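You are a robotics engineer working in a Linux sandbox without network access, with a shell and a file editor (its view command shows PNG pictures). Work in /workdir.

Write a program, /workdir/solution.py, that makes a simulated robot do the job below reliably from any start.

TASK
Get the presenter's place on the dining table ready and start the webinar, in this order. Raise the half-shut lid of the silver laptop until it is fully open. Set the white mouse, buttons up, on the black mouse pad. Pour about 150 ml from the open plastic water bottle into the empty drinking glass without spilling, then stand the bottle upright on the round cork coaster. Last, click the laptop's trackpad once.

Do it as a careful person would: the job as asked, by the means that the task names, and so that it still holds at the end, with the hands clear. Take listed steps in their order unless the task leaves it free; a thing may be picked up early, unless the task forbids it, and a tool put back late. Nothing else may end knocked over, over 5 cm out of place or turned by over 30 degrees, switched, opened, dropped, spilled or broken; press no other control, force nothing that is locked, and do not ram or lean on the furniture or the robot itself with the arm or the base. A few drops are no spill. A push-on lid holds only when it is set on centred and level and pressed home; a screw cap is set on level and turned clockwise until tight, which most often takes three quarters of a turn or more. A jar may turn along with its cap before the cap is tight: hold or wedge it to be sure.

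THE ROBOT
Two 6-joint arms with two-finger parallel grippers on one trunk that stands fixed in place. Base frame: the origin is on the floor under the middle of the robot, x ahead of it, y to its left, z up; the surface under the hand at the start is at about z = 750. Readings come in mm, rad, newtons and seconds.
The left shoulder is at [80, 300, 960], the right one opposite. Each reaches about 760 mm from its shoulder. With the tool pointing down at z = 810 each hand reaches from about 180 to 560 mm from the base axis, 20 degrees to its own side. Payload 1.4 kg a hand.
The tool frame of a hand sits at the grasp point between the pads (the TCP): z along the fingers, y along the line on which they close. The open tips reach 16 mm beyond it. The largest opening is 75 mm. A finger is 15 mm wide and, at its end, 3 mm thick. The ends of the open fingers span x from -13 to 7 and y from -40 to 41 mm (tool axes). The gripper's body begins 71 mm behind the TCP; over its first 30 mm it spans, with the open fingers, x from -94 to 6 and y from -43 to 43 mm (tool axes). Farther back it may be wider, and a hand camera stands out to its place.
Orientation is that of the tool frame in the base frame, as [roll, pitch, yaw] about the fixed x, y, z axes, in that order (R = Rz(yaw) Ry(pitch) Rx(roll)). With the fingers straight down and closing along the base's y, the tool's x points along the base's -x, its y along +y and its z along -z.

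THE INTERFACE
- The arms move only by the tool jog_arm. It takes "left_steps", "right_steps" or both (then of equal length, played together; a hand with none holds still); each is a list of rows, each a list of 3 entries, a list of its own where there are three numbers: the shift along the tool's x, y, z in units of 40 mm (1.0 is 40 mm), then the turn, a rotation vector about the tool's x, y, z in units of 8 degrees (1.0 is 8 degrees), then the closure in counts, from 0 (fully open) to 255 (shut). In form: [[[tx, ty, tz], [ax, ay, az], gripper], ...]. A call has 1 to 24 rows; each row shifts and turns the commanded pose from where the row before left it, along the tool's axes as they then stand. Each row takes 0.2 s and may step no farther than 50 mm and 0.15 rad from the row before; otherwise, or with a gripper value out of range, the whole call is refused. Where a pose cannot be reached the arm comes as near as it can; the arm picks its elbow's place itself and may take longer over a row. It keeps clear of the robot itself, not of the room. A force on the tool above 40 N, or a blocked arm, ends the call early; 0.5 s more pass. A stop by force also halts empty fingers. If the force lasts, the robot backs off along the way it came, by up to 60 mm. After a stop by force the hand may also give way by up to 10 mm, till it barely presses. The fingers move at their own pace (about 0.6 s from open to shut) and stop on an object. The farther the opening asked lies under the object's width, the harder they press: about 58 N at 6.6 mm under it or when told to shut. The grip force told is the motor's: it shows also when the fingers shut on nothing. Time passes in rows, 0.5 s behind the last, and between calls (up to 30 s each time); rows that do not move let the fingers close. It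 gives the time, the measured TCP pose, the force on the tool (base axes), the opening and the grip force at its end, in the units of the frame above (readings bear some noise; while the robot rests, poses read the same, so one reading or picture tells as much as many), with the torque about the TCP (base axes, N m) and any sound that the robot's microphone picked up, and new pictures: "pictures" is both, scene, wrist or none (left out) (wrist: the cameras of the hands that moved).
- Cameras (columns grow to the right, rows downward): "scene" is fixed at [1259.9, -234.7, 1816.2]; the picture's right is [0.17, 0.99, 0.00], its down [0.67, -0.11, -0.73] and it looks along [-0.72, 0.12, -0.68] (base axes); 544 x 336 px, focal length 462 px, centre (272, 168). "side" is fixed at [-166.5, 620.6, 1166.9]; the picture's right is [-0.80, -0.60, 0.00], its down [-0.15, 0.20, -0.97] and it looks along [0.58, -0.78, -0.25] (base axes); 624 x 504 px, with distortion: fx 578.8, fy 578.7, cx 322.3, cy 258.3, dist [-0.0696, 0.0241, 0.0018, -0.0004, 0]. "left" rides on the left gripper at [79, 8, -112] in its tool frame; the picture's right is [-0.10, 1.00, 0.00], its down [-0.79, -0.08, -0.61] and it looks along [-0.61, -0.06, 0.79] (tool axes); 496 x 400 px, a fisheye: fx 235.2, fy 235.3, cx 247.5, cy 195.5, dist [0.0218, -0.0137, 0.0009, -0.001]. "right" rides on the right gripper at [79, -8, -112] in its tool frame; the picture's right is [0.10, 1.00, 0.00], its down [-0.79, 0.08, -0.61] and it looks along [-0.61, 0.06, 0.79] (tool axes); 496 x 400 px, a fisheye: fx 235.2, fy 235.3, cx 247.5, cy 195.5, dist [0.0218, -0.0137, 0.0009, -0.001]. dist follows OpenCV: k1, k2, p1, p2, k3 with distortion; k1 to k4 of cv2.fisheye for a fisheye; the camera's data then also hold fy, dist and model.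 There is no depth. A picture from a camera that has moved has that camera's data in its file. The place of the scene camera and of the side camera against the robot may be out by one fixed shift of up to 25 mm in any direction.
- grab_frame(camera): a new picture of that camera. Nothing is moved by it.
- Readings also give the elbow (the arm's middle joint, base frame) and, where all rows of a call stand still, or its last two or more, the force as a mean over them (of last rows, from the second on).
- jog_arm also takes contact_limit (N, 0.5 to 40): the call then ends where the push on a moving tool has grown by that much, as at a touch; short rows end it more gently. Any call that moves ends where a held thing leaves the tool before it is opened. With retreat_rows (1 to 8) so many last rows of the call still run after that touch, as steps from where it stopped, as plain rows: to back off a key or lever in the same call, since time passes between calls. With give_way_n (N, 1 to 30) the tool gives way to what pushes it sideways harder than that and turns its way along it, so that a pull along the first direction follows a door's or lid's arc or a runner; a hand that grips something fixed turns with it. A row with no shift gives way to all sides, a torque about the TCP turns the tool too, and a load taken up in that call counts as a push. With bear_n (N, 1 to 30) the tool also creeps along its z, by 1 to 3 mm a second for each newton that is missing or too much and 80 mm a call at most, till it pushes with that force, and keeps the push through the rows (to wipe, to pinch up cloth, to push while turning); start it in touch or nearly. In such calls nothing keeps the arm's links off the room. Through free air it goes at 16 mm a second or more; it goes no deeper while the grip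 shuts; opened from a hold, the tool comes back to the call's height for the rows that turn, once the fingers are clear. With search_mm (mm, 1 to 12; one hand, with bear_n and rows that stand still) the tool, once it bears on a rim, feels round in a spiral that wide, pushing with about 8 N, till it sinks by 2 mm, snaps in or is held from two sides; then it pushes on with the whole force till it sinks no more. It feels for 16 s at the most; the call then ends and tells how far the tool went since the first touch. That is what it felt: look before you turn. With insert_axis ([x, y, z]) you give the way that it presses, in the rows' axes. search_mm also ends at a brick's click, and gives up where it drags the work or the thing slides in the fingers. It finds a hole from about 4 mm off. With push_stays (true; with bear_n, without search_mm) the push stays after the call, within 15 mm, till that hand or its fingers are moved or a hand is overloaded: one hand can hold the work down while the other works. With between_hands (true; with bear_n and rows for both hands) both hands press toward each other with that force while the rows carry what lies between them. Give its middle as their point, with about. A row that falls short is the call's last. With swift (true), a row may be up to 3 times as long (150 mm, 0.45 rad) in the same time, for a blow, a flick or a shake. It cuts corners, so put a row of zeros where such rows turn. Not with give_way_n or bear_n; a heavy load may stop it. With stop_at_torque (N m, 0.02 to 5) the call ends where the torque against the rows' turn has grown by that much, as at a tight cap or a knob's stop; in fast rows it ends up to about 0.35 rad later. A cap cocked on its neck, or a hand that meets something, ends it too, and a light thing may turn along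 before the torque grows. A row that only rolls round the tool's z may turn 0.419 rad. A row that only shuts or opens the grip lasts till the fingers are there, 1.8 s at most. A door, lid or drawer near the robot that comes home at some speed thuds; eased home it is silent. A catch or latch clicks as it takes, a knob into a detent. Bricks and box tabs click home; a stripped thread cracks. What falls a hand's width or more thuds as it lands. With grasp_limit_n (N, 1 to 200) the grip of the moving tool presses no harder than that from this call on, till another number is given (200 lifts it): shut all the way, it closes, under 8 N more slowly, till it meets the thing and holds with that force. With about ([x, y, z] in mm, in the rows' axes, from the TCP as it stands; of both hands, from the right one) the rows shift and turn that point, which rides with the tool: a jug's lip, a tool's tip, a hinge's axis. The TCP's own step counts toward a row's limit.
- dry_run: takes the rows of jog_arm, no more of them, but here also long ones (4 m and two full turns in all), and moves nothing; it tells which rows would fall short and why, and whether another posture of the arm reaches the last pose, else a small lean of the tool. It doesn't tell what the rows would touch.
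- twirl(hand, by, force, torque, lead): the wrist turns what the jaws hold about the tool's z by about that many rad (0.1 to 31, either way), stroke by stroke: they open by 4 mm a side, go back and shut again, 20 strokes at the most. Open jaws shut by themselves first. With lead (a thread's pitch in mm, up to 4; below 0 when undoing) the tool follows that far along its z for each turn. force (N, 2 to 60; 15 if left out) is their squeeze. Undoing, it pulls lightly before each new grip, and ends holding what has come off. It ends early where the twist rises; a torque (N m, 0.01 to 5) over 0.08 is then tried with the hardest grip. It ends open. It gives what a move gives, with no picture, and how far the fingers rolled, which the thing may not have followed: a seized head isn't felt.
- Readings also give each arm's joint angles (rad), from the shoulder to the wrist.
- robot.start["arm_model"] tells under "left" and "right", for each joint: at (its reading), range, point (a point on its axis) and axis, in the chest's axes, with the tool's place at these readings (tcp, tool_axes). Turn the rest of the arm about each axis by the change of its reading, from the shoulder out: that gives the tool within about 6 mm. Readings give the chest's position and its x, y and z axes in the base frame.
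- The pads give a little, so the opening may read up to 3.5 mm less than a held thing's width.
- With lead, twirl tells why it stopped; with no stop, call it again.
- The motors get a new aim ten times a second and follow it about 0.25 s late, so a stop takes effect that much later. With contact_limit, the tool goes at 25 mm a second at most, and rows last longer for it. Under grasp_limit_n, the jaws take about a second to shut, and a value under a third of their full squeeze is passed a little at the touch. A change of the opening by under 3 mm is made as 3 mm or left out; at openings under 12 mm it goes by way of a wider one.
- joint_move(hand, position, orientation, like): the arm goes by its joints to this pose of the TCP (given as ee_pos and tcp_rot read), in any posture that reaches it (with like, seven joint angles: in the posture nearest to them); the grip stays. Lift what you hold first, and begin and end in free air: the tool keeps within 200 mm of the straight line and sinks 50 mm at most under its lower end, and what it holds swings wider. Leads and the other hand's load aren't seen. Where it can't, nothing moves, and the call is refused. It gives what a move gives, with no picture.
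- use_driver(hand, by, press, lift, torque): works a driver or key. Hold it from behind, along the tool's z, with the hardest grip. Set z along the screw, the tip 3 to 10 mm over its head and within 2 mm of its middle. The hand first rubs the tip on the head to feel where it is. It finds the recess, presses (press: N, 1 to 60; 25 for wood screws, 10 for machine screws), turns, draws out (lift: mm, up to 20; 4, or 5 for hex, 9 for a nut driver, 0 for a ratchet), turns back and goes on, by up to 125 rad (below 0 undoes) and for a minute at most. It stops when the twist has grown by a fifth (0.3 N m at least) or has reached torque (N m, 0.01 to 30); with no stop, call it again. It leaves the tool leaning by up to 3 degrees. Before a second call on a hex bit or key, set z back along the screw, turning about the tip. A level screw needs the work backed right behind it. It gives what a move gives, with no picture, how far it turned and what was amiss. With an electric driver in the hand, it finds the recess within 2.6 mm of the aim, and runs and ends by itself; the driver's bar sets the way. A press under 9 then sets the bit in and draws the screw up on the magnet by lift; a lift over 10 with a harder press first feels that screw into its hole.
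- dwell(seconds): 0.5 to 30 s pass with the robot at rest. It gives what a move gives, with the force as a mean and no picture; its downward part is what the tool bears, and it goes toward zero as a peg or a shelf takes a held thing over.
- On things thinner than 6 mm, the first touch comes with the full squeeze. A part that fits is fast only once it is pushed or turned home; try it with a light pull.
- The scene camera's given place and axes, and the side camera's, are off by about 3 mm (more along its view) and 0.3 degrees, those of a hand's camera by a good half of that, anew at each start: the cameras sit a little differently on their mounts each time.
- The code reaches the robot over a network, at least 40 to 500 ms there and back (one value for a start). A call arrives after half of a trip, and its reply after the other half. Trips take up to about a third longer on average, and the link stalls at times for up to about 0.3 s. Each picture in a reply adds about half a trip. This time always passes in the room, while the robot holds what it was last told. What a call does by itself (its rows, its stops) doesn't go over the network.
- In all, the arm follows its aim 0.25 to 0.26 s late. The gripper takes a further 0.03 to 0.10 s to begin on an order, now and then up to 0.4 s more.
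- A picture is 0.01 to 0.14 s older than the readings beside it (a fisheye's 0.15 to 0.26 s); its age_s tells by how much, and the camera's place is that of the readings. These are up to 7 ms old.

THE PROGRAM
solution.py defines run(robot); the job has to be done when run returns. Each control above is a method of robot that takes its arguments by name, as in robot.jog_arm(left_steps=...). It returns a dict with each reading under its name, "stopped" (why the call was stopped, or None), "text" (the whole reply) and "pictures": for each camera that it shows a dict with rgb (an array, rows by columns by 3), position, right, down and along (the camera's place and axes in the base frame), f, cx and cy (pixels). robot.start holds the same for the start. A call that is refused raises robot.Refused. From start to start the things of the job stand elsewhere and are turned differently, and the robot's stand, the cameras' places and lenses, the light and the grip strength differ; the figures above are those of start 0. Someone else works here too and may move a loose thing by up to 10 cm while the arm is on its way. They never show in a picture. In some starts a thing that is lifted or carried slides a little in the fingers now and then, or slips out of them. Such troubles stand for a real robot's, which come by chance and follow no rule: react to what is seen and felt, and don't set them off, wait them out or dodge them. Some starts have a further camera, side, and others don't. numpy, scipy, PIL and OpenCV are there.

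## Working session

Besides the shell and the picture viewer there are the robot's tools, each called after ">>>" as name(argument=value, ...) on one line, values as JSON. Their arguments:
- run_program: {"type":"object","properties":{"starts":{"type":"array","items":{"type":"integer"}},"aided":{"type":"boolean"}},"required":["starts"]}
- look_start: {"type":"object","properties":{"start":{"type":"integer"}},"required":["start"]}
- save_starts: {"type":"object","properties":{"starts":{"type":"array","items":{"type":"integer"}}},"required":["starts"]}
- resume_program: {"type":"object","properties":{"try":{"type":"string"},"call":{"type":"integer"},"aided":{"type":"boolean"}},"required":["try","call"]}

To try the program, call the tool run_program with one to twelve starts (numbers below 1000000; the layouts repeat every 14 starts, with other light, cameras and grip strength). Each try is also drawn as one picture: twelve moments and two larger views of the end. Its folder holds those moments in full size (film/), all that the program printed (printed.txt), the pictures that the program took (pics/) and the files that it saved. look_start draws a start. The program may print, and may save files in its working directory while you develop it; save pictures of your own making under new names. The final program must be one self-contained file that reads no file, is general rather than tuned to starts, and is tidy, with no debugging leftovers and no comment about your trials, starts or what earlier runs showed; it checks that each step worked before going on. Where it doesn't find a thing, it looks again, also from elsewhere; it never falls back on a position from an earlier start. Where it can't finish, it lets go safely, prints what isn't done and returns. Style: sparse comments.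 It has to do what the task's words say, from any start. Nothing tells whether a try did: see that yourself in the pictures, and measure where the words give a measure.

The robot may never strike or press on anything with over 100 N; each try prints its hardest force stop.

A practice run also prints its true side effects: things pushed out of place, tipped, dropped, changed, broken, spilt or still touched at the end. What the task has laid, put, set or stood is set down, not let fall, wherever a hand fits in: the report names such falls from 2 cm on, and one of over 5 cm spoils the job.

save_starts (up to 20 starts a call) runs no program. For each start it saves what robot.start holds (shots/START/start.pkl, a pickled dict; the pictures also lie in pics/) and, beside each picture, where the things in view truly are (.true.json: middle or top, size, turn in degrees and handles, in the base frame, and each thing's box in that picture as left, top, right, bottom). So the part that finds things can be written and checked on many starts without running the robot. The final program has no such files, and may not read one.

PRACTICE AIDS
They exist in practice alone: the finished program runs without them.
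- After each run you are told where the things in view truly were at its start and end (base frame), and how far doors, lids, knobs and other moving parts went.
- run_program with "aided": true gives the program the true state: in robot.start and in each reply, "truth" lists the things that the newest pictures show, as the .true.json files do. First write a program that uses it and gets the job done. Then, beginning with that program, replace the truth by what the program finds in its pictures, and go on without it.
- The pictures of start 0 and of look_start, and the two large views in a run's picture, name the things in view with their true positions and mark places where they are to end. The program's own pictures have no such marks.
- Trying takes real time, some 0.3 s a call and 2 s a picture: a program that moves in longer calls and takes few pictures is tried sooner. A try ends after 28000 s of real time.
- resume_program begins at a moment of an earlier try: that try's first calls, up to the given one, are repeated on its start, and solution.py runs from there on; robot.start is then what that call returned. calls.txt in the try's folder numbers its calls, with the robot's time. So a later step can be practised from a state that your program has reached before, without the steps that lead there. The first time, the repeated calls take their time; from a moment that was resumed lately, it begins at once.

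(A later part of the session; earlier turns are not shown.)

```bash
cd /workdir; cat src/head.py src/world.py src/rig.py
```

```text
"""Readies the presenter's place: opens the laptop, moves the mouse, pours water, clicks the trackpad."""
import collections
import contextlib
import itertools

import cv2
import numpy as np
from scipy import ndimage, sparse, spatial
from scipy.spatial.transform import Rotation
ARM_RADII = [45, 45, 52, 48, 45, 45, 46, 38, 42]
FOOT_RADII = {"laptop": 1, "mouse": 32, "pad": 92, "bottle": 31, "glass": GLASS_FOOT_R, "coaster": COASTER_R}


class World:
    """What is known to stand where, and the moves that keep clear of it."""

    def __init__(self, rig):
        self.rig = rig
        self.rng = np.random.default_rng(0)
        self.at, self.at_first = {}, {}
        self.depth = 2000.0
        self.held = {hand: np.zeros((0, 4)) for hand in SIDE}

    @property
    def laptop(self):
        return Laptop(*self.at["laptop"])

    def things(self):
        """Distance functions. What lies deeper in the table than the work is not surveyed, and so kept out of."""
        at = self.at
        found = {"table": lambda p: p[..., 2] - TABLE, "beyond": lambda p: self.depth - p[..., 0],
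                 "plate": box([26, 0, 822], np.eye(3), [128, 434, 26]), "pole": cylinder([-20, 0], 50, 1600)}
        for hand in SIDE:
            found["base " + hand] = cylinder(arm_base(hand), 52, 995)
        if "laptop" in at:
            found["laptop"], found["lid"] = self.laptop.base(), self.laptop.lid()
        if "mouse" in at:
            found["mouse"] = box(at["mouse"][:3] + MOUSE_SIZE[2] / 2 * UP, rot(2, at["mouse"][3]), MOUSE_SIZE / 2)
        if "pad" in at:
            turn = rot(2, at["pad"][3])
            found["wrist rest"] = box(at["pad"][:3] + turn @ [85, 0, 8], turn, [34, 52, 16])
        if "bottle" in at:
            body, neck = (cylinder(at["bottle"], r, at["bottle"][2] + top) for r, top in ((32, 168), (17, BOTTLE_TOP)))
            found["bottle"] = lambda p: np.minimum(body(p), neck(p))
        if "coaster" in at:
            found["coaster"] = cylinder(at["coaster"], COASTER_R, TABLE + COASTER_TOP)
        if "glass" in at:
            found["glass"] = cylinder(at["glass"], GLASS_R, TABLE + GLASS_TOP)
        return found

    def overhang(self):
        """Distance function of the part of the table that is sure to be there: the part between the things."""
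        circle = level_unit(np.arange(12) * np.pi / 6)[:, :2]
        feet = [state[:2] + FOOT_RADII[name] * circle for name, state in [*self.at.items(), *self.at_first.items()]]
        sides = spatial.ConvexHull(np.vstack(feet)).equations
        return lambda p: (p[..., :2] @ sides[:, :2].T + sides[:, 2]).max(-1)

    def spheres(self, hand, Q, gap=None, held=None):
        shoulder, elbow, pitch, wrist, tcp, R = chain(hand, Q)
        tool = np.vstack([hand_balls(hand, self.rig.gap(hand) if gap is None else gap), self.held[hand] if held is None else held])
        top = np.cross(unit(wrist - pitch), rot(2, Q[:, 0])[..., 1])
        arm = [shoulder + s * (elbow - shoulder) for s in (0.45, 0.72, 1)] + [elbow + s * (pitch - elbow) for s in (0.25, 0.5, 0.75, 1)]
        arm = np.stack(arm + [wrist + 40 * top, wrist + 76 * top], 1)
        return np.concatenate([arm, tcp[:, None] + tool[:, :3] @ np.swapaxes(R, 1, 2)], 1), np.r_[ARM_RADII, tool[:, 3]]

    def other_arm(self, hand, Q=None):
        other = other_hand(hand)
        centres, radii = self.spheres(other, self.rig.joints(other)[None] if Q is None else Q)
        return balls(centres.reshape(-1, 3), np.tile(radii, len(centres)) + 15)

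    def cover(self, name, camera=None):
        """Distance from all that can hide the named thing from a camera, or take up its place."""
        things, own = self.things(), ("laptop", "lid") if name == "laptop" else (name,)
        parts = [things[part] for part in ("laptop", "lid", "mouse", "bottle", "plate", "pole") if part in things and part not in own]
        for hand in SIDE:
            centres, radii = self.spheres(hand, self.rig.joints(hand)[None])
            first = len(radii) - len(self.held[hand]) if hand == camera else 0
            if first < len(radii):
                parts.append(balls(centres[0, first:], radii[first:] - 4))
        return lambda p: np.min([distance(p) for distance in parts], 0)

    def clearance(self, hand, Q, skip=(), gap=None, held=None, extra=(), slack=None):
        """Least distance of the arm from all things, for each row of joint angles; slack credits named things."""
        Q = np.atleast_2d(Q)
        centres, radii = self.spheres(hand, Q, gap, held)
        things = dict(self.things(), other=self.other_arm(hand), **{f"extra {k}": e for k, e in enumerate(extra)})
        least = np.full(len(Q), 200.0)
        for name, distance in things.items():
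            if name not in skip:
                first = 4 if name == "base " + hand else 0
                least = np.minimum(least, (distance(centres[:, first:]) - radii[first:]).min(1) + (slack or {}).get(name, 0))
        own = np.linalg.norm(centres[:, 8:, None] - centres[:, None, :3], axis=-1) - radii[8:, None] - radii[:3]
        return np.minimum(least, own.min((1, 2)))

    def blocked(self, hand, Q, ends, margin, **options):
        """Which rows of joint angles lack room; the margin is less near ends that are themselves close to something."""
        Q = np.vstack([ends, Q])
        room, (P, R) = self.clearance(hand, Q, **options), fk(hand, Q)
        eased = room[:2] - 2.5 + 0.2 * np.linalg.norm(P[:, None] - P[:2], axis=-1)
        return ((room < np.minimum(eased.min(1), margin)) | (ik(hand, P, R)[1] < 0.005))[2:]

    def escape(self, hand, q, **options):
        """A short way from a tight place into the open."""
        way = [q]
        while len(way) < 10 and self.clearance(hand, way[-1], **options)[0] < 50:
            near = np.clip(way[-1] + 0.07 * unit(self.rng.normal(0, 1, (150, 6))), Q_LO + 0.04, Q_HI - 0.04)
            near = near[ik(hand, *fk(hand, near))[1] > 0.02]
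            way.append(near[self.clearance(hand, near, **options).argmax()] if len(near) else q)
        return way[1:]

    def connect(self, ends, spread, blocked):
        """Grows a tree of ways from each of two ends till they meet."""
        trees, (a, b) = [[way] for way in ends], (way[-1] for way in ends)
        for k in range(250):
            target = a + self.rng.random() * (b - a) + min(k / 30, 1) * self.rng.normal(0, spread)
            for tree in trees[::1 - k % 2 * 2]:
                way = min(tree, key=lambda way: np.linalg.norm((way[-1] - target) / (spread + 0.01)))
                steps = densify([way[-1], target], 0.04)
                stop = blocked(steps)
                target = steps[max(stop.argmax() - 2, 0) if stop.any() else -1]
                tree.append(way + [target])
            if not stop.any():
                return self.shorten(densify(trees[0][-1] + trees[1][-1][::-1], 0.04), blocked)
        return None

    def shorten(self, path, blocked):
        for _ in range(60):
            i, j = np.sort(self.rng.integers(-3, len(path) + 3, 2).clip(0, len(path) - 1))
            cut = densify(path[[i, j]], 0.04)
            if j > i + 1 and not blocked(cut).any():
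                path = np.vstack([path[:i], cut, path[j + 1:]])
        return ndimage.uniform_filter1d(np.pad(path, ((1, 1), (0, 0)), "edge"), 3, 0, mode="nearest")

    def route(self, hand, goal, **options):
        ends = [self.rig.joints(hand), goal]
        if not self.blocked(hand, densify(ends), ends, 32, **options).any():
            return ends
        ways = [[q] + self.escape(hand, q, **options) for q in ends]
        spread = np.array([0.4, 0.4, 0.5, 0.6, 0.7, 1])
        for margin in (35, 20):
            path = self.connect(ways, spread, lambda Q: self.blocked(hand, Q, ends, margin, **options))
            if path is not None:
                return path
        return None

    def low_route(self, hand, start, goal, tilt, scale=200.0):
        """A way for a held thing that keeps it over the table, as low as can be, and level to about tilt."""
        def joints(S):
            return ik(hand, scale * S[:, :3], rot(0, S[:, 4]) @ rot(1, S[:, 5]) @ rot(2, S[:, 3]) @ goal[1])

        def blocked(S):
            return self.blocked(hand, joints(S)[0], joints(ends)[0], margin, slack={"table": margin - 7})

        def cost(S):
            (Q, to_limit), height = joints(S), scale * (S[:, 2] - ends[:, 2].max())
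            wanting = [(26 - self.clearance(hand, Q, slack={"table": 12})) / 4, (0.08 - to_limit) / 0.025, (overhang(scale * S) + 32) / 10]
            return (np.maximum(wanting, 0) ** 2).sum(0) + np.maximum(height, 0) / 12 + (S[:, 4:] ** 2).sum(1) / tilt ** 2

        ends, overhang = np.array([np.r_[p / scale, logm(R @ goal[1].T)[2], 0, 0] for p, R in (start, goal)]), self.overhang()
        for margin, lift, free in ((20, 0, 0), (14, 20, 1), (8, 20, 1), (14, 60, 1), (14, 125, 1), (8, 200, 1)):
            ways = [[end, end + [0, 0, lift / scale, 0, 0, 0]] for end in ends]
            path = self.connect(ways, np.array([0.6, 0.6, 0, 0.6, free * tilt, free * tilt]), blocked)
            if path is not None:
                better = bend(path, cost)
                return np.vstack([ik(hand, *start)[0], joints(path if blocked(better).any() else better)[0]])
        return None

    def vantages(self, hand, points, distance, elevation, azimuth=None, seen=(), extra=(), blocking=()):
        """Joint angles, each with its cost, from which the hand's camera has the points in plain view; best first."""
        n, rng, middle = 12000, self.rng, points.mean(0)
        toward = arm_base(hand) - middle
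        wanted, spread = (np.arctan2(toward[1], toward[0]), 1.2) if azimuth is None else azimuth
        noise = rng.normal(0, 1, (3, n))
        ray = (rot(2, wanted + spread * noise[0]) @ rot(1, -elevation - 0.12 * noise[1]))[..., 0]
        eye = middle + ray * (distance * np.exp(0.2 * noise[2]))[:, None]
        model = self.rig.wrap(hand, self.rig.robot.start["pictures"][hand])
        mount = Rotation.from_euler("xyz", self.rig.robot.start[hand + "_tcp_rot"]).as_matrix().T @ model.R
        pixel = np.stack([rng.uniform(110, 385, n), rng.uniform(60, 170, n)], -1)
        sight = model.bearings(pixel) @ mount.T
        R = frame(-ray, rng.normal(0, 1, (n, 3)) - UP) @ np.swapaxes(frame(sight, np.array([1.0, 0, 0])), 1, 2)
        Q, margin = ik(hand, eye - R @ CAMERA_AT, R)
        uv = model.pixels((points - eye[:, None]) @ R @ mount)
        inside = cv2.erode(model.free, np.ones((21, 21), np.uint8), borderValue=0)
        cost = (noise ** 2).sum(0) + 2 * (np.linalg.norm(pixel - model.c, axis=1) / 130) ** 2 + 0.3 * Q[:, 5] ** 2
        keep = np.nonzero((margin > 0.1) & (lookup(inside, uv, True) > 0).all(1))[0]
        keep = keep[np.argsort(cost[keep])][:1200]
        for others in ((), extra) if len(keep) else ():
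            keep = keep[self.clearance(hand, Q[keep], {"other"} & set(seen), extra=others) > 28][:250]
            if not len(keep):
                return []
        line = points[:, None] + np.linspace(0.04, 0.9, 16)[:, None] * (eye[keep][:, None, None] - points[:, None])
        things = dict(self.things(), other=self.other_arm(hand))
        for distance_to in [things[name] for name in things if name not in ("table", "beyond", "wrist rest", *seen)] + list(blocking):
            cost[keep] += 60 * (distance_to(line).min(2) < 4).mean(1)
        return [(cost[k], Q[k]) for k in keep[np.argsort(cost[keep])]]


def bend(path, cost, count=24):
    """Bends a path like an elastic band, so as to lower the cost of its points."""
    along = np.r_[0, np.cumsum(np.linalg.norm(np.diff(path, axis=0), axis=1) + 1e-6)]
    band = np.stack([np.interp(np.linspace(0, along[-1], count), along, c) for c in path.T], -1)
    for step in np.geomspace(0.03, 0.002, 70):
        up, down = cost((band[1:-1, None] + 0.01 * np.stack([np.eye(6), -np.eye(6)])[:, None]).reshape(-1, 6)).reshape(2, -1, 6)
        slope = (up - down) / 0.02 - 4 * count ** 2 / (along[-1] + 0.5) ** 2 * np.diff(band, 2, axis=0)
        slope = ndimage.gaussian_filter1d(slope, 1.2, axis=0, mode="constant")
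        band[1:-1] -= step * slope / max(np.abs(slope).max(), 3)
    return densify(band, 0.04)


def other_hand(hand):
    return "left" if hand == "right" else "right"


def frame(first, second):
    side = unit(np.cross(first, second))
    return np.stack([first, np.cross(side, first), side], -1)
STILL = [0.0, 0.0, 0.0]
SERVO_STIFFNESS = np.array([80.0, 80, 80, 10, 10, 10])


class Trouble(Exception):
    """A step that could not be done."""


    """Something moved or slipped, so the step has to be planned anew."""


class Rig:
    """Moves the arms in true coordinates, making up for their errors."""

    def __init__(self, robot):
        self.robot, self.read = robot, robot.start
        self.cal = Calibration({hand: self.motors(hand) for hand in SIDE})
        self.aim = {hand: self.told(hand) for hand in SIDE}
        self.grip = dict.fromkeys(SIDE, 0)
        self.load = dict.fromkeys(SIDE, 0.0)
        self.adrift = set(SIDE)
        self.slack = {name: np.zeros(6) for name in self.read["pictures"]}

    def told(self, hand):
        return np.array(self.read[hand + "_ee_pos"]), Rotation.from_euler("xyz", self.read[hand + "_tcp_rot"]).as_matrix()

    def motors(self, hand):
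        return from_reading(hand, self.read[hand + "_joint angles"])

    def pose(self, hand):
        p0, R0 = fk(hand, self.motors(hand))
        p, R = self.cal.arm[hand].pose(self.motors(hand), self.load[hand], self.slack[hand])
        return p + self.told(hand)[0] - p0, R

    def joints(self, hand):
        return ik(hand, *self.pose(hand))[0]

    def gap(self, hand):
        return self.read[hand + "_finger_gap"]

    def wrap(self, name, pic):
        if name in SIDE:
            return View(pic, name, self.motors(name), self.load[name], self.gap(name))
        return View(pic)

    def snap(self, name):
        view = self.wrap(name, self.robot.grab_frame(camera=name)["pictures"][name])
        view.slack = self.slack[name]
        self.cal.place(view)
        return view

    def look(self, name):
        """A new picture; that of a hand also tells where the hand truly is."""
        view = self.snap(name)
        if view.hand:
            view.slack = np.zeros(6)
            self.cal.register(view)
            self.slack[name] = view.slack
        return view

    def jog(self, hand, poses, rest=0, **options):
        """Sends the motors' poses as rows; gives why the call stopped, or None."""
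        if poses:
            self.anchor(hand)
        rows, (p0, R0) = [], self.aim[hand]
        for p, R in poses:
            rows.append([(R0.T @ (p - p0) / 40).tolist(), (logm(R0.T @ R) / np.radians(8)).tolist(), self.grip[hand]])
            p0, R0 = p, R
        rows += [[STILL, STILL, self.grip[hand]]] * rest
        try:
            self.read = self.robot.jog_arm(**{hand + "_steps": rows}, **options)
            stopped = "the arm fell short" if "out of reach" in self.read["text"] else self.read["stopped"]
        except self.robot.Refused as reason:
            stopped = str(reason)
        self.aim[hand] = p0, R0
        if stopped:
            self.relax(hand)
        return stopped

    def relax(self, hand):
        self.aim[hand] = fk(hand, self.command(hand, self.joints(hand)))
        self.adrift.add(hand)

    def anchor(self, hand):
        """After a stop the robot's own aim is unknown; a joint move on the spot sets it anew."""
        if hand in self.adrift:
            p, R = self.aim[hand]
            with contextlib.suppress(self.robot.Refused):
                self.read = self.robot.joint_move(hand=hand, position=p.tolist(), like=to_reading(hand, self.motors(hand)),
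                                                  orientation=Rotation.from_matrix(R).as_euler("xyz").tolist())
                self.adrift.discard(hand)

    def command(self, hand, q):
        arm = self.cal.arm[hand]
        p, R = fk(hand, q)
        q = ik(hand, p - arm.shift(), R)[0]
        return np.clip(q - arm.bend(q, self.load[hand]) - self.slack[hand] - self.load[hand] * droop(hand, q), Q_LO, Q_HI)

    def trim(self, hand, q):
        return ik(hand, *self.aim[hand])[0] - self.command(hand, q)

    def lag(self, hand):
        return ik(hand, *self.told(hand))[0] - ik(hand, *self.aim[hand])[0]

    def weigh(self, hand):
        """The load in kg, by how far the soft joints hang below their aim."""
        by_kg = droop(hand, self.motors(hand))
        return by_kg @ self.lag(hand) / (by_kg @ by_kg)

    def glide(self, hand, path, speed=170.0, turn=0.55, ease=False, keep_trim=False, rest=1):
        """Follows a path of true joint angles at so many mm and rad a second."""
        path = densify(path)
        P, R = fk(hand, path)
        took = np.maximum(np.linalg.norm(np.diff(P, axis=0), axis=1) / speed, np.abs(np.diff(path, axis=0)).max(1) / (1.3 * turn))
        took = np.maximum(took, np.linalg.norm(logm(np.swapaxes(R[:-1], 1, 2) @ R[1:]), axis=1) / turn)
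        clock = np.r_[0, np.cumsum(took + 1e-9)]
        trim = self.trim(hand, path[0])
        rows = max(int(np.ceil(clock[-1] / 0.2 * (1.5 if ease else 1))), 2 if ease else 1, int(np.abs(trim).max() / 0.02) + 1)
        calls = int(np.ceil(rows / (24 - rest)))
        for k in range(calls):
            s = np.linspace(0, 1, int(np.ceil(rows / calls)) + 1)[1:]
            s = (k + (s * s * (3 - 2 * s) if ease else s)) / calls
            Q = np.stack([np.interp(s * clock[-1], clock, c) for c in path.T], -1)
            Q = [self.command(hand, q) + trim * (1 if keep_trim else 1 - t) for q, t in zip(Q, s)]
            stopped = self.jog(hand, list(zip(*fk(hand, np.clip(Q, Q_LO, Q_HI)))), rest if k == calls - 1 else 0)
            if stopped:
                break
        return stopped

    def settle(self, hand, p, R, tolerance=1.2, tries=4):
        """Nudges the aim till the tool truly is at the pose; friction holds the joints back."""
        goal = ik(hand, p, R)[0]
        for _ in range(tries):
            here, axes = self.pose(hand)
            if np.linalg.norm(here - p) + 60 * np.linalg.norm(logm(axes.T @ R)) < tolerance + 0.5:
                break
            q = ik(hand, *self.aim[hand])[0] + 0.85 * np.clip(goal - self.joints(hand), -0.03, 0.03)
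            if self.jog(hand, [fk(hand, np.clip(q, Q_LO, Q_HI))], 1):
                break
        return np.linalg.norm(self.pose(hand)[0] - p)

    def fingers(self, hand, opening, **options):
        self.grip[hand] = int(np.clip(255 * (1 - opening / 75), 0, 255))
        self.jog(hand, [], 3, **options)
        return self.gap(hand)


def droop(hand, q):
    return (gravity_torque(hand, q, 1.0) - gravity_torque(hand, q, 0.0)) / SERVO_STIFFNESS


def densify(path, step=0.03):
    path = np.asarray(path, float)
    parts = [np.linspace(a, b, int(np.abs(b - a).max() / step) + 2)[1:] for a, b in zip(path[:-1], path[1:])]
    return np.concatenate([path[:1]] + parts)


def straight(hand, start, end, step=10.0):
    """Joint angles along a straight move between two poses, and their least distance to a limit."""
    turn = logm(start[1].T @ end[1])
    s = np.linspace(0, 1, int(max(np.linalg.norm(end[0] - start[0]), 150 * np.linalg.norm(turn)) / step) + 2)[:, None]
    q, margin = ik(hand, start[0] + s * (end[0] - start[0]), start[1] @ expm(s * turn))
    return q, margin.min()
```

```bash
cd /workdir; cat src/job.py
```

```text
GRIPS = [(np.radians(18), 105, 14), (np.radians(8), 105, 5), (np.radians(24), 112, 10)]
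POUR_LEVEL = np.interp(150, millilitres(LEVELS), LEVELS)
NOTHING = np.zeros((0, 4))


class Job:
    """The steps of the work. Each ends with a look at its result, and is done anew while that is wanting."""

    def __init__(self, robot):
        self.rig = Rig(robot)
        self.world = World(self.rig)
        self.watch = Watch(self.world)
        self.at = self.world.at
        self.hand = self.thing = self.grip = self.width = None
        self.level, self.lift, self.clicks = GLASS_FLOOR, 0, 0

    def to_do(self):
        at = self.at
        steps = [("open the laptop", self.open_lid, "laptop" in at and at["laptop"][3] > LID_OPEN - 0.03),
                 ("set the mouse on its pad", self.move_mouse, self.lies_on("mouse", "pad", 25)),
                 ("pour the water", self.pour, self.level > POUR_LEVEL - 6),
                 ("stand the bottle on the coaster", self.stand_bottle, self.lies_on("bottle", "coaster", 15)),
                 ("click the trackpad", self.click, self.clicks > 0)]
        return [(words, step) for words, step, done in steps if not done]

    def lies_on(self, name, base, within):
        if not {name, base} <= set(self.at) - self.watch.lost:
            return False
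        return np.linalg.norm(self.at[name][:2] - self.seat(base)[:2]) < within

    def seat(self, base):
        place = self.at[base]
        return place + COASTER_TOP * UP if base == "coaster" else place[:3] + rot(2, place[3]) @ [-20, 0, PAD_TOP]

    def work(self):
        self.watch.survey()
        tries = collections.Counter()
        while self.to_do():
            words, step = self.to_do()[0]
            tries[words] += 1
            if tries[words] > 15:
                raise Trouble(f"too many attempts to {words}")
            try:
                self.take_stock()
                if (words, step) == self.to_do()[0]:
                    step()
            except Again as reason:
                print(f"Trying anew to {words}: {reason}")

    def take_stock(self):
        self.notice_loss()
        for hand in self.free_hands():
            self.rig.fingers(hand, 75)
            self.watch.park(hand)
        for name in sorted(self.watch.lost):
            self.watch.seek(name)

    def finish(self):
        self.notice_loss()
        if self.thing:
            self.put_aside()
        for hand in SIDE:
            self.rig.fingers(hand, 75)
            self.watch.park(hand)

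    def free_hands(self):
        return [hand for hand in SIDE if not self.thing or hand != self.hand]

    def choose(self, rank, *args):
        """The free hand whose plan rates best, and that plan."""
        plans = [(score, hand, *plan) for hand in self.free_hands() for score, *plan in rank(self.world, hand, *args) if score > 0]
        if not plans:
            raise Trouble("neither hand has room for the next move")
        return max(plans, key=lambda plan: plan[0])[1:]

    def keep_near(self, *places):
        self.world.depth = max(place[0] for place in places) + 100

    def move(self, hand, p, R, speed=60.0, **options):
        self.watch.glide(hand, straight(hand, self.rig.pose(hand), (p, R))[0], speed, **options)

    def back_off(self, hand, p, R):
        self.rig.glide(hand, straight(hand, self.rig.pose(hand), (p, R))[0], 70)

    def reach(self, hand, name, plan, opening, pause):
        """Moves in along the planned poses, with a fresh look at the thing from the first one and at the pause."""
        P, R = plan()
        entry = P[0], R[0]
        self.rig.fingers(hand, opening)
        self.watch.travel(hand, ik(hand, *entry)[0])
        try:
            for k in (0, pause):
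                if k:
                    self.move(hand, P[k], R[k], keep_trim=True)
                self.watch.check(name)
                P, R = plan()
                if np.linalg.norm(logm(R[0].T @ entry[1])) > 0.25:
                    raise Again(f"the {name} has turned")
                self.rig.settle(hand, P[k], R[k])
            self.move(hand, P[-1], R[-1], 40, keep_trim=True)
            if self.rig.settle(hand, P[-1], R[-1], tries=3) > 8:
                raise Again(f"the hand did not get to the {name}")
        except Again:
            self.back_off(hand, *entry)
            raise
        return entry

    def take(self, hand, name, grip, entry, force, width, kg):
        rig, opening = self.rig, self.rig.gap(hand)
        if abs(rig.fingers(hand, 0, grasp_limit_n=force) - width) > 6:
            rig.fingers(hand, opening)
            self.back_off(hand, *entry)
            raise Again(f"the fingers missed the {name}")
        self.hand, self.thing, self.grip, self.width = hand, name, grip, rig.gap(hand)
        self.world.held[hand] = bottle_balls(grip) if name == "bottle" else mouse_balls(grip)
        rig.load[hand] = kg
        del self.at[name]
        self.hoist()

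    def room(self):
        """How high the held thing hangs over the table."""
        (p, R), held = self.rig.pose(self.hand), self.world.held[self.hand]
        return (p[2] + held[:, :3] @ R[2] - held[:, 3]).min() - TABLE

    def hoist(self):
        """Lifts the held thing just clear of the table; the soft arm takes up its weight by degrees."""
        for _ in range(4):
            if self.room() > 14:
                break
            p, R = self.rig.pose(self.hand)
            self.rig.glide(self.hand, straight(self.hand, (p, R), (p + (23 - self.room()) * UP, R))[0], 18, rest=2)
            self.feel()
            if self.thing == "bottle":
                self.weigh_bottle()

    def holds(self):
        return abs(self.rig.gap(self.hand) - self.width) < 3

    def feel(self):
        if not self.holds():
            raise Again(f"the {self.thing} has slipped")

    def let_go(self, place):
        self.at[self.thing], self.thing = place, None
        self.world.held[self.hand], self.rig.load[self.hand] = NOTHING, 0.0

    def notice_loss(self):
        """Where the fingers have lost their thing, takes them away from it and has it looked for."""
        hand = self.hand
        if self.thing == "mouse" and not self.holds():
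            p, R = self.rig.pose(hand)
            self.watch.lost.add("mouse")
            self.let_go(np.r_[p[:2], TABLE, np.arctan2(R[0, 1], -R[1, 1])])
            self.rig.fingers(hand, 70)
            self.back_off(hand, p + 90 * UP, R)
        elif self.thing == "bottle":
            self.sight_grip()
            if not self.holds() or (self.room() < 10 and not self.sits_well()):
                self.right_bottle()
                p, R = self.rig.pose(hand)
                self.watch.lost.add("bottle")
                self.let_go(np.r_[p[:2], TABLE])
                self.rig.fingers(hand, 75)
                self.back_off(hand, p - 85 * R[:, 2], R)

    def right_bottle(self):
        """A bottle that has slid down to the table may lean in the fingers; this turns it upright about its foot."""
        rig, hand = self.rig, self.hand
        rig.load[hand] = 0.0
        rig.relax(hand)
        rig.anchor(hand)
        for _ in range(6):
            foot, axis = self.sight_grip()
            if rig.gap(hand) < 12 or (axis[2] > 0.997 and self.room() < 9):
                break
            (p, R), lean = rig.pose(hand), np.cross(axis, UP)
            turn = expm(lean * 0.2 / max(np.linalg.norm(lean), 0.2))
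            foot_to = foot - min(foot[2] - TABLE, 15) * UP
            rig.glide(hand, straight(hand, (p, R), (foot_to + turn @ (p - foot), turn @ R))[0], 30, keep_trim=True)

    def carry(self, p, R):
        """Goes bit by bit and looks in between, so as not to drag along what has slid down."""
        self.hoist()
        hand, height, bottle = self.hand, self.grip[1], self.thing == "bottle"
        path = self.world.low_route(hand, self.rig.pose(hand), (p, R), 0.05 if bottle else 0.3)
        if path is None:
            raise Again(f"no clear way for the {self.thing}")
        way = np.r_[0, np.cumsum(np.linalg.norm(np.diff(fk(hand, path)[0], axis=0), axis=1) + 0.01)]
        marks = np.unique(np.searchsorted(way, np.linspace(0, way[-1], int(way[-1] / (35 if bottle else 100)) + 2)))
        for first, last in zip(marks[:-1], marks[1:]):
            self.watch.glide(hand, path[first:last + 1], 100, turn=0.45, ease=True)
            self.feel()
            views = self.watch.check()
            if bottle:
                self.sight_grip(views)
                if self.grip[1] > height + 10:
                    raise Again("the bottle has slid in the fingers")

    def set_down(self, place, P, R, opening):
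        """Lowers the held thing to the last of the poses till its weight is off the hand, and leaves by the first."""
        rig, hand = self.rig, self.hand
        if rig.settle(hand, P[-1] + 16 * UP, R[-1]) > 10:
            raise Again(f"the {self.thing} is not over its place")
        self.feel()
        self.move(hand, P[-1] - 2 * UP, R[-1], 20, keep_trim=True)
        rig.settle(hand, P[-1] - 2 * UP, R[-1], 3, 2)
        self.let_go(place)
        rig.glide(hand, straight(hand, rig.pose(hand), (P[-1] - 3 * UP, R[-1]))[0], 10)
        rig.fingers(hand, opening)
        self.back_off(hand, P[0], R[0])

    def put_aside(self):
        """Sets the held thing down on the nearest bare place."""
        places, (p, _) = self.watch.places, self.rig.pose(self.hand)
        room = np.min([distance(places + 15 * UP) for name, distance in self.world.things().items() if name != "table"], 0)
        for place in sorted(places[(room > 70) & (self.world.overhang()(places) < -25)], key=lambda place: np.linalg.norm(place - p))[:200:25]:
            self.notice_loss()
            with contextlib.suppress(Again, Trouble):
                if self.thing == "bottle":
                    self.put_bottle(place)
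                elif self.thing == "mouse":
                    self.put_mouse(place)

    def open_lid(self):
        rig, world = self.rig, self.world
        self.watch.check("laptop")
        self.keep_near(*world.laptop.front_corners())
        hand, fork = self.choose(rank_forks)
        self.reach(hand, "laptop", lambda: fork_poses(world.laptop, fork, world.laptop.angle, np.linspace(110, 0, 6)), FORK_GAP, 2)

        def swing(by):
            start = fork_angle(world.laptop, rig.pose(hand)[0])
            P, R = fork_poses(world.laptop, fork, start + np.linspace(0, by, 2 + int(abs(by) / 0.1))[1:])
            stopped = rig.glide(hand, [rig.joints(hand), *ik(hand, P, R)[0]], 70, 0.3, keep_trim=by > 0)
            return stopped or rig.settle(hand, P[-1], R[-1], 4, 1) > 25

        try:
            for play in (FORK_PLAY, 0, 0):
                if swing(LID_OPEN + 0.05 - world.laptop.angle + play):
                    raise Again("the lid is stuck")
                self.watch.check("laptop")
                if world.laptop.angle > LID_OPEN:
                    break
        finally:
            swing(-FORK_PLAY)
            p, R = rig.pose(hand)
            self.back_off(hand, p - 110 * R[:, 2], R)
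        self.watch.check("laptop")

    def move_mouse(self):
        world, at = self.world, self.at
        if self.thing != "mouse":
            self.watch.check("mouse", "pad")
            self.keep_near(at["mouse"], at["pad"], world.laptop.hinge)
            hand, hold = self.choose(rank_mouse_holds, self.seat("pad"))
            entry = self.reach(hand, "mouse", lambda: from_above(mouse_pose(at["mouse"], hold)), 70, 2)
            self.take(hand, "mouse", hold, entry, 20, 56, 0.09)
        self.put_mouse(self.seat("pad"), "pad")
        self.watch.check("mouse")

    def put_mouse(self, spot, *base):
        hand = self.hand
        score, place = rank_mouse_puts(self.world, hand, spot, self.grip, self.rig.joints(hand)[5])[0]
        if score < 0:
            raise Trouble("the mouse cannot be set down there")
        P, R = from_above(mouse_pose(place, self.grip))
        self.carry(P[-1] + 18 * UP, R[-1])
        self.watch.check(*base)
        self.set_down(place, P, R, 70)

    def plan_bottle(self, pouring):
        """The hand and the grip that suit all that is still to be done with the bottle."""
        world, found = self.world, []
        for hand, grip in itertools.product(self.free_hands(), GRIPS):
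            pick = rank_stands(world, hand, grip, self.at["bottle"], ("bottle",))[0]
            score = min(pick[0], rank_stands(world, hand, grip, self.seat("coaster"), ("bottle",))[0][0])
            if pouring and score > 0:
                score = min(score, rank_pours(world, hand, grip)[0][0])
            found.append((score - 3 * GRIPS.index(grip), hand, grip, *pick[1:]))
        if max(found)[0] < -6:
            raise Trouble("neither hand has room to handle the bottle")
        return max(found)[1:]

    def pick_bottle(self, hand, grip, heading, lift):
        entry = self.reach(hand, "bottle", lambda: approach_poses(bottle_pose(grip, self.at["bottle"], heading), lift), 75, 2)
        self.take(hand, "bottle", grip, entry, 35, 62, 0.3)
        self.sight_grip()
        if not self.sits_well():
            raise Again("the bottle has slid in the fingers")

    def weigh_bottle(self):
        self.rig.load[self.hand] = np.clip(self.rig.weigh(self.hand), 0.15, 0.6)

    def sight_grip(self, views=None):
        """Sees how the bottle sits in the fingers; gives its foot and axis."""
        rig = self.rig
        views = views or [rig.look(name) for name in rig.slack]
        self.grip, foot, axis = fit_grip(views, rig.pose(self.hand), rig.gap(self.hand), self.grip)
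        self.world.held[self.hand] = bottle_balls(self.grip)
        return foot, axis

    def sits_well(self):
        pitch, height, depth = self.grip
        return -0.1 < pitch < 0.7 and height < 124 and depth > -4

    def pour_poses(self, toward, spin, degrees):
        lift = headroom(self.hand, self.grip, spin) + self.lift
        return pour_poses(self.grip, self.at["glass"], toward, spin, np.radians(degrees), lift)

    def plan_pour(self):
        """How to pour, and from where the other hand's camera sees the glass all the while."""
        world, observer, plans = self.world, other_hand(self.hand), []
        points = self.at["glass"] + [[x, y, z] for x in (-22, 22) for y in (-22, 22) for z in (5, 60, 115)]
        for score, toward, spin in rank_pours(world, self.hand, self.grip):
            if score > -6 and all(np.cos(toward - plan[1]) < 0.9 or abs(spin - plan[2]) > 1 for plan in plans) and len(plans) < 10:
                Q = ik(self.hand, *self.pour_poses(toward, spin, np.arange(0, 111, 10)))[0]
                places = world.vantages(observer, points, 215, 0.4, None, ("glass", "other"), [world.other_arm(observer, Q)], [world.other_arm(observer, Q[4:])])
                plans.append((score - (1.5 * places[0][0] if places else 1000), toward, spin, places))
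        if not any(plan[3] for plan in plans):
            raise Trouble("there is no room to pour with the glass in view")
        return max(plans, key=lambda plan: plan[0])[1:]

    def pour(self):
        rig, watch, at = self.rig, self.watch, self.at
        if self.thing and not self.sits_well():
            self.put_aside()
            raise Again("the bottle needs a better grip")
        watch.check("glass", *({"bottle"} & set(at)))
        if not self.thing:
            self.keep_near(at["glass"], at["bottle"], at["coaster"])
            self.pick_bottle(*self.plan_bottle(True))
        hand, observer = self.hand, other_hand(self.hand)
        self.keep_near(at["glass"], at["coaster"], rig.pose(hand)[0])
        toward, spin, places = self.plan_pour()

        def lean(degrees, turn, **options):
            axis = rig.pose(hand)[1] @ bottle_grip(*self.grip)[1]
            start = np.degrees(np.arctan2(np.hypot(*axis[:2]), axis[2]))
            P, R = self.pour_poses(toward, spin, np.linspace(start, degrees, 2 + int(abs(degrees - start) / 6))[1:])
            return rig.glide(hand, [rig.joints(hand), *ik(hand, P, R)[0]], 100, turn, **options)

        self.carry(*(part[0] for part in self.pour_poses(toward, spin, 0)))
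        if not watch.visit(observer, places):
            raise Again("no way to a view of the glass")
        watch.check()
        try:
            lean(45, 0.35, ease=True)
            self.sight_grip(watch.check("glass"))
            if self.holds() and self.sits_well():
                self.trickle(lean, observer)
        finally:
            if self.holds():
                self.sight_grip()
                lean(0, 0.35, ease=True)
                self.weigh_bottle()

    def trickle(self, lean, observer):
        """Tips the bottle bit by bit, the slower the nearer the water comes to its mark."""
        rig, tilt, rate = self.rig, 45.0, 0.0
        gauge = Gauge(rig.snap(observer), self.at["glass"], self.level)
        then, lag = rig.read["time_s"], rig.lag(self.hand)
        try:
            while self.level + rate < POUR_LEVEL:
                tilt += np.clip(0.045 * (POUR_LEVEL - self.level - 3 * rate), 0.1, 1.5) if gauge.wet else 2
                if tilt > 110:
                    raise Trouble("the bottle is empty")
                if lean(tilt, 0.15, keep_trim=True) or np.abs(rig.lag(self.hand) - lag).max() > 0.12:
                    self.lift = 12
                    raise Again("the pouring hand has met something")
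                self.feel()
                rise = gauge.update(rig.snap(observer)) - self.level
                rate, then = max(rise, 0) / (rig.read["time_s"] - then), rig.read["time_s"]
                self.level = gauge.level
        finally:
            lean(50, 0.45)
        self.level = gauge.update(rig.snap(observer))

    def stand_bottle(self):
        if not self.thing:
            self.watch.check("bottle", "coaster")
            self.pick_bottle(*self.plan_bottle(False))
        self.watch.check("coaster")
        self.put_bottle(self.seat("coaster"))
        self.watch.check("bottle")

    def put_bottle(self, foot):
        score, heading, lift = rank_stands(self.world, self.hand, self.grip, foot, ())[0]
        if score < -6:
            raise Trouble("the bottle cannot be stood there")
        self.carry(*bottle_pose(self.grip, foot + 22 * UP, heading))
        self.set_down(foot, *approach_poses(bottle_pose(self.grip, foot, heading), lift), 75)

    def click(self):
        self.watch.check("laptop")
        if len(self.to_do()) > 1:
            raise Again("an earlier step no longer holds")
        self.keep_near(*self.world.laptop.front_corners())
        hand, spot, axes = self.choose(rank_presses)
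        entry = self.reach(hand, "laptop", lambda: press_poses(hand, spot, axes, [90, 60, 35]), 0, 1)
        self.press(hand, spot, axes)
        self.back_off(hand, *entry)

    def press(self, hand, spot, axes):
        """One brisk stroke down and one up: a fingertip that lingers at the surface taps it more than once."""
        rig = self.rig
        trim = rig.trim(hand, rig.joints(hand))
        down, up = ([fk(hand, rig.command(hand, q) + trim) for q in ik(hand, *press_poses(hand, spot, axes, heights))[0]]
                    for heights in ([28, 21, 15, 10, 5, 0, -19, -48, -70], [-45, -12, 21, 40]))
        stopped = rig.jog(hand, down)
        self.clicks += (rig.read.get("heard") or "").count("click")
        rig.jog(hand, up[2:] if stopped else up)


def run(robot):
    job = Job(robot)
    for part in (job.work, job.finish):
        try:
            part()
        except Exception as reason:
            print("Stopped:", reason)
    if job.clicks > 1:
        print(f"The trackpad clicked {job.clicks} times.")
    left = [words for words, _ in job.to_do()]
    print("Not done: " + "; ".join(left) if left else f"All done, with about {millilitres(job.level):.0f} ml in the glass.")
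```

```bash
cd /workdir; cat runs/042_start4/printed.txt; cat dev/inject.py; cat dev/rt2.py; cat dev/all.sh; cat dev/verify.py
```

```text
Trying anew to set the mouse on its pad: the mouse has slipped
Stopped: the mouse was not found
Not done: set the mouse on its pad; pour the water; stand the bottle on the coaster; click the trackpad


_jog=Rig.jog;_carry=Job.carry;_S={'on':None,'n':0,'when':None}
def _carry2(self,p,R):
    if _S['when'] is None:
        h=int(abs(self.rig.robot.start['left_ee_pos'][0]*10+self.rig.robot.start['right_ee_pos'][1]*70+np.asarray(self.rig.robot.start['pictures']['scene']['rgb']).sum()))
        g=np.random.default_rng(h);_S['when']={'mouse':[int(g.integers(0,2))],'bottle':[int(g.integers(0,9))]};_S['n']={'mouse':0,'bottle':0};_S['g']=g
    _S['on']=self
    try: return _carry(self,p,R)
    finally: _S['on']=None
def _jog2(self,hand,poses,rest=0,**o):
    job=_S['on'];poses=list(poses)
    if job and job.thing and hand==job.hand and len(poses)>1:
        k=_S['n'][job.thing];_S['n'][job.thing]+=1
        if k in _S['when'][job.thing]:
            force={'mouse':20,'bottle':35}[job.thing];real=self.robot.jog_arm;kind=1
            def loose(**kw):
                rows=kw[hand+'_steps']
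                if kind==0: kw['grasp_limit_n']=1
                else:
                    for r in rows[:3]: r[2]=int(255*(1-(job.width+7)/75))
                return real(**kw)
            self.anchor(hand);self.robot.jog_arm=loose;_L.say('INJECT',job.thing,kind)
            try: stopped=_jog(self,hand,poses,rest,**o)
            finally: del self.robot.jog_arm
            if kind==0: stopped=_jog(self,hand,[],1,grasp_limit_n=force) or stopped
            return stopped
    return _jog(self,hand,poses,rest,**o)
Job.carry=_carry2;Rig.jog=_jog2
exec(open('/workdir/dev/lib.py').read())
class FR:
    def __init__(s,q,g): s.q,s.g=q,g
    def joints(s,h): return s.q[h]
    def gap(s,h): return s.g[h]
def problems():
    for n,hand,start,goal,tilt,(at,af,held,depth,q,g) in pickle.load(open('cache/routes.pkl','rb')):
        w=World(FR(q,g));w.at,w.at_first,w.held,w.depth=at,af,held,depth
        yield n,w,hand,start,goal,tilt
def tight(w,hand,Q):
    c,r=w.spheres(hand,Q);d={k:(f(c)-r)[:,4:].min() for k,f in dict(w.things(),other=w.other_arm(hand)).items() if k!='table'}
    return ' '.join(f'{k}{v:.0f}' for k,v in sorted(d.items(),key=lambda x:x[1])[:2])
if __name__=='__main__':
  for n,w,hand,start,goal,tilt in problems():
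    if str(n) not in sys.argv[1:]: continue
    out=[];t0=time.time();edge=truth(n)['mouse pad']['centre'][0]-104
    for seed in range(3):
        w.rng=np.random.default_rng(seed);n0=[0];c=World.connect
        def cc(*x): n0[0]+=1;return c(w,*x)
        w.connect=cc;path=densify(w.low_route(hand,start,goal,tilt));P,R=fk(hand,path);tl=np.degrees(np.arccos((R@goal[1].T)[len(R)//8:,2,2].clip(-1,1))).max();rm=(P[:,2,None]+w.held[hand][:,:3]@R[:,2].T.reshape(3,-1) .T[:,:,None].squeeze(-1).T).T.min() if 0 else (P[:,2]+(w.held[hand][:,:3]@R[:,2].T-w.held[hand][:,3:]).min(0)).min()-750
        out.append(f'{n0[0]}:e{P[:,0].min()-edge:.0f},^{P[:,2].max()-max(P[0,2],P[-1,2]):.0f},c{w.clearance(hand,path,slack={"table":30}).min():.0f},t{tl:.0f},r{rm:.0f},L{np.linalg.norm(np.diff(P,axis=0),axis=1).sum():.0f}')
    print(n,'mouse' if tilt>0.1 else 'bottle',' '.join(out),'cpu %.0f'%((time.time()-t0)/3),'| way',tight(w,hand,path),flush=True)
#!/bin/bash
cd /workdir; export OMP_NUM_THREADS=1 OPENBLAS_NUM_THREADS=1
(python3 dev/ideal.py 0 1 2 3 4 5 6 > /tmp/o1 2>&1 &  python3 dev/ideal.py 7 8 9 10 11 12 13 > /tmp/o2 2>&1; wait); cat /tmp/o1 /tmp/o2 | grep -v resisted | cut -c1-200 | uniq -c
# per run: the glass in the last gauge picture (red ring: 150 ml), the glass in a later picture, the screen at the end
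exec(open('/workdir/dev/gauge.py').read().split("if __name__")[0])
ims=[];L150=np.interp(150,millilitres(LEVELS),LEVELS)
for run in sorted(os.path.basename(p) for a in sys.argv[1:] for p in glob.glob('runs/'+a)):
    P=pours(run) if os.path.exists(f'runs/{run}/notes.pkl') else []
    tiles=[]
    if P:
        V,glass=P[-1];a=strip(V,glass,[L150]*len(V),[len(V)-1],0.8)[0];a[:18]=0;tiles.append(label(a,run[9:]))
    else: tiles.append(label(np.zeros((207,120,3),np.uint8),run[9:]))
    f=cv2.imread(sorted(glob.glob(f'runs/{run}/film/*.png'))[-1]);log=pickle.load(open(f'runs/{run}/log.pkl','rb'))
    v=View(log[0][2]['pictures']['scene']);v.rgb=cv2.resize(f,(v.w,v.h))[:,:,::-1]
    L=laptop_from(truth(int(run.split('start')[1])%14)['laptop lid']);h=tiles[0].shape[0]
    a,b=np.meshgrid(np.linspace(-1,1,130)*185,np.linspace(250,0,h//2));ax=L.lid_axes(np.radians(107))
    uv=v.project(L.hinge-a[...,None]*ax[:,0]+b[...,None]*ax[:,1]).astype(np.float32)
    top=cv2.remap(bgr(v),uv,None,cv2.INTER_CUBIC)
    low=cv2.resize(upright(v,glass+[0,0,55],(160,130),1),(130,h-h//2)) if P else np.zeros((h-h//2,130,3),np.uint8)
    ims.append(np.hstack(tiles+[np.vstack([top,low])]))
while len(ims)%min(len(ims),6): ims.append(0*ims[0])
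n=min(len(ims),6);cv2.imwrite('view/a.png',np.vstack([np.hstack(ims[k:k+n]) for k in range(0,len(ims),n)]))
```

```bash
cd /workdir; export OMP_NUM_THREADS=1 OPENBLAS_NUM_THREADS=1; grep -n "INJECT" runs/042_start4/trace.txt; cat dev/d2.py | head -30; grep -n "HEARD" runs/042_start*/trace.txt | cut -c1-220 | head -40
```

```text
18:101 INJECT mouse 1
import pickle,numpy as np,sys
L=pickle.load(open(f'runs/{sys.argv[1]}/log.pkl','rb'));h=sys.argv[2]
for a in sys.argv[3:]:
  a,b=map(int,a.split('-'));print('--',sys.argv[1])
  for i in range(a,b+1):
    n,k,r=L[i]
    if n=='grab_frame': continue
    rows=k.get(h+'_steps')
    if n=='jog_arm' and rows is None: continue
    print(i,n[:5],len(rows) if rows else '',rows[-1][2] if rows else '',r['time_s'],r[h+'_ee_pos'],'gap',r[h+'_finger_gap'],'F',r[h+'_grasp_force'],r[h+'_contact_force'],(r['stopped'] or '')[:58],r.get('heard') or '')
runs/042_start1/trace.txt:154:527 HEARD click
runs/042_start12/trace.txt:140:486 HEARD click
runs/042_start16/trace.txt:135:461 HEARD click
runs/042_start3/trace.txt:140:482 HEARD click
runs/042_start4/trace.txt:19:102 HEARD thud, click
runs/042_start6/trace.txt:17:95 HEARD click, click, click
runs/042_start6/trace.txt:20:96 HEARD click, click, click
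runs/042_start6/trace.txt:126:442 HEARD click
```

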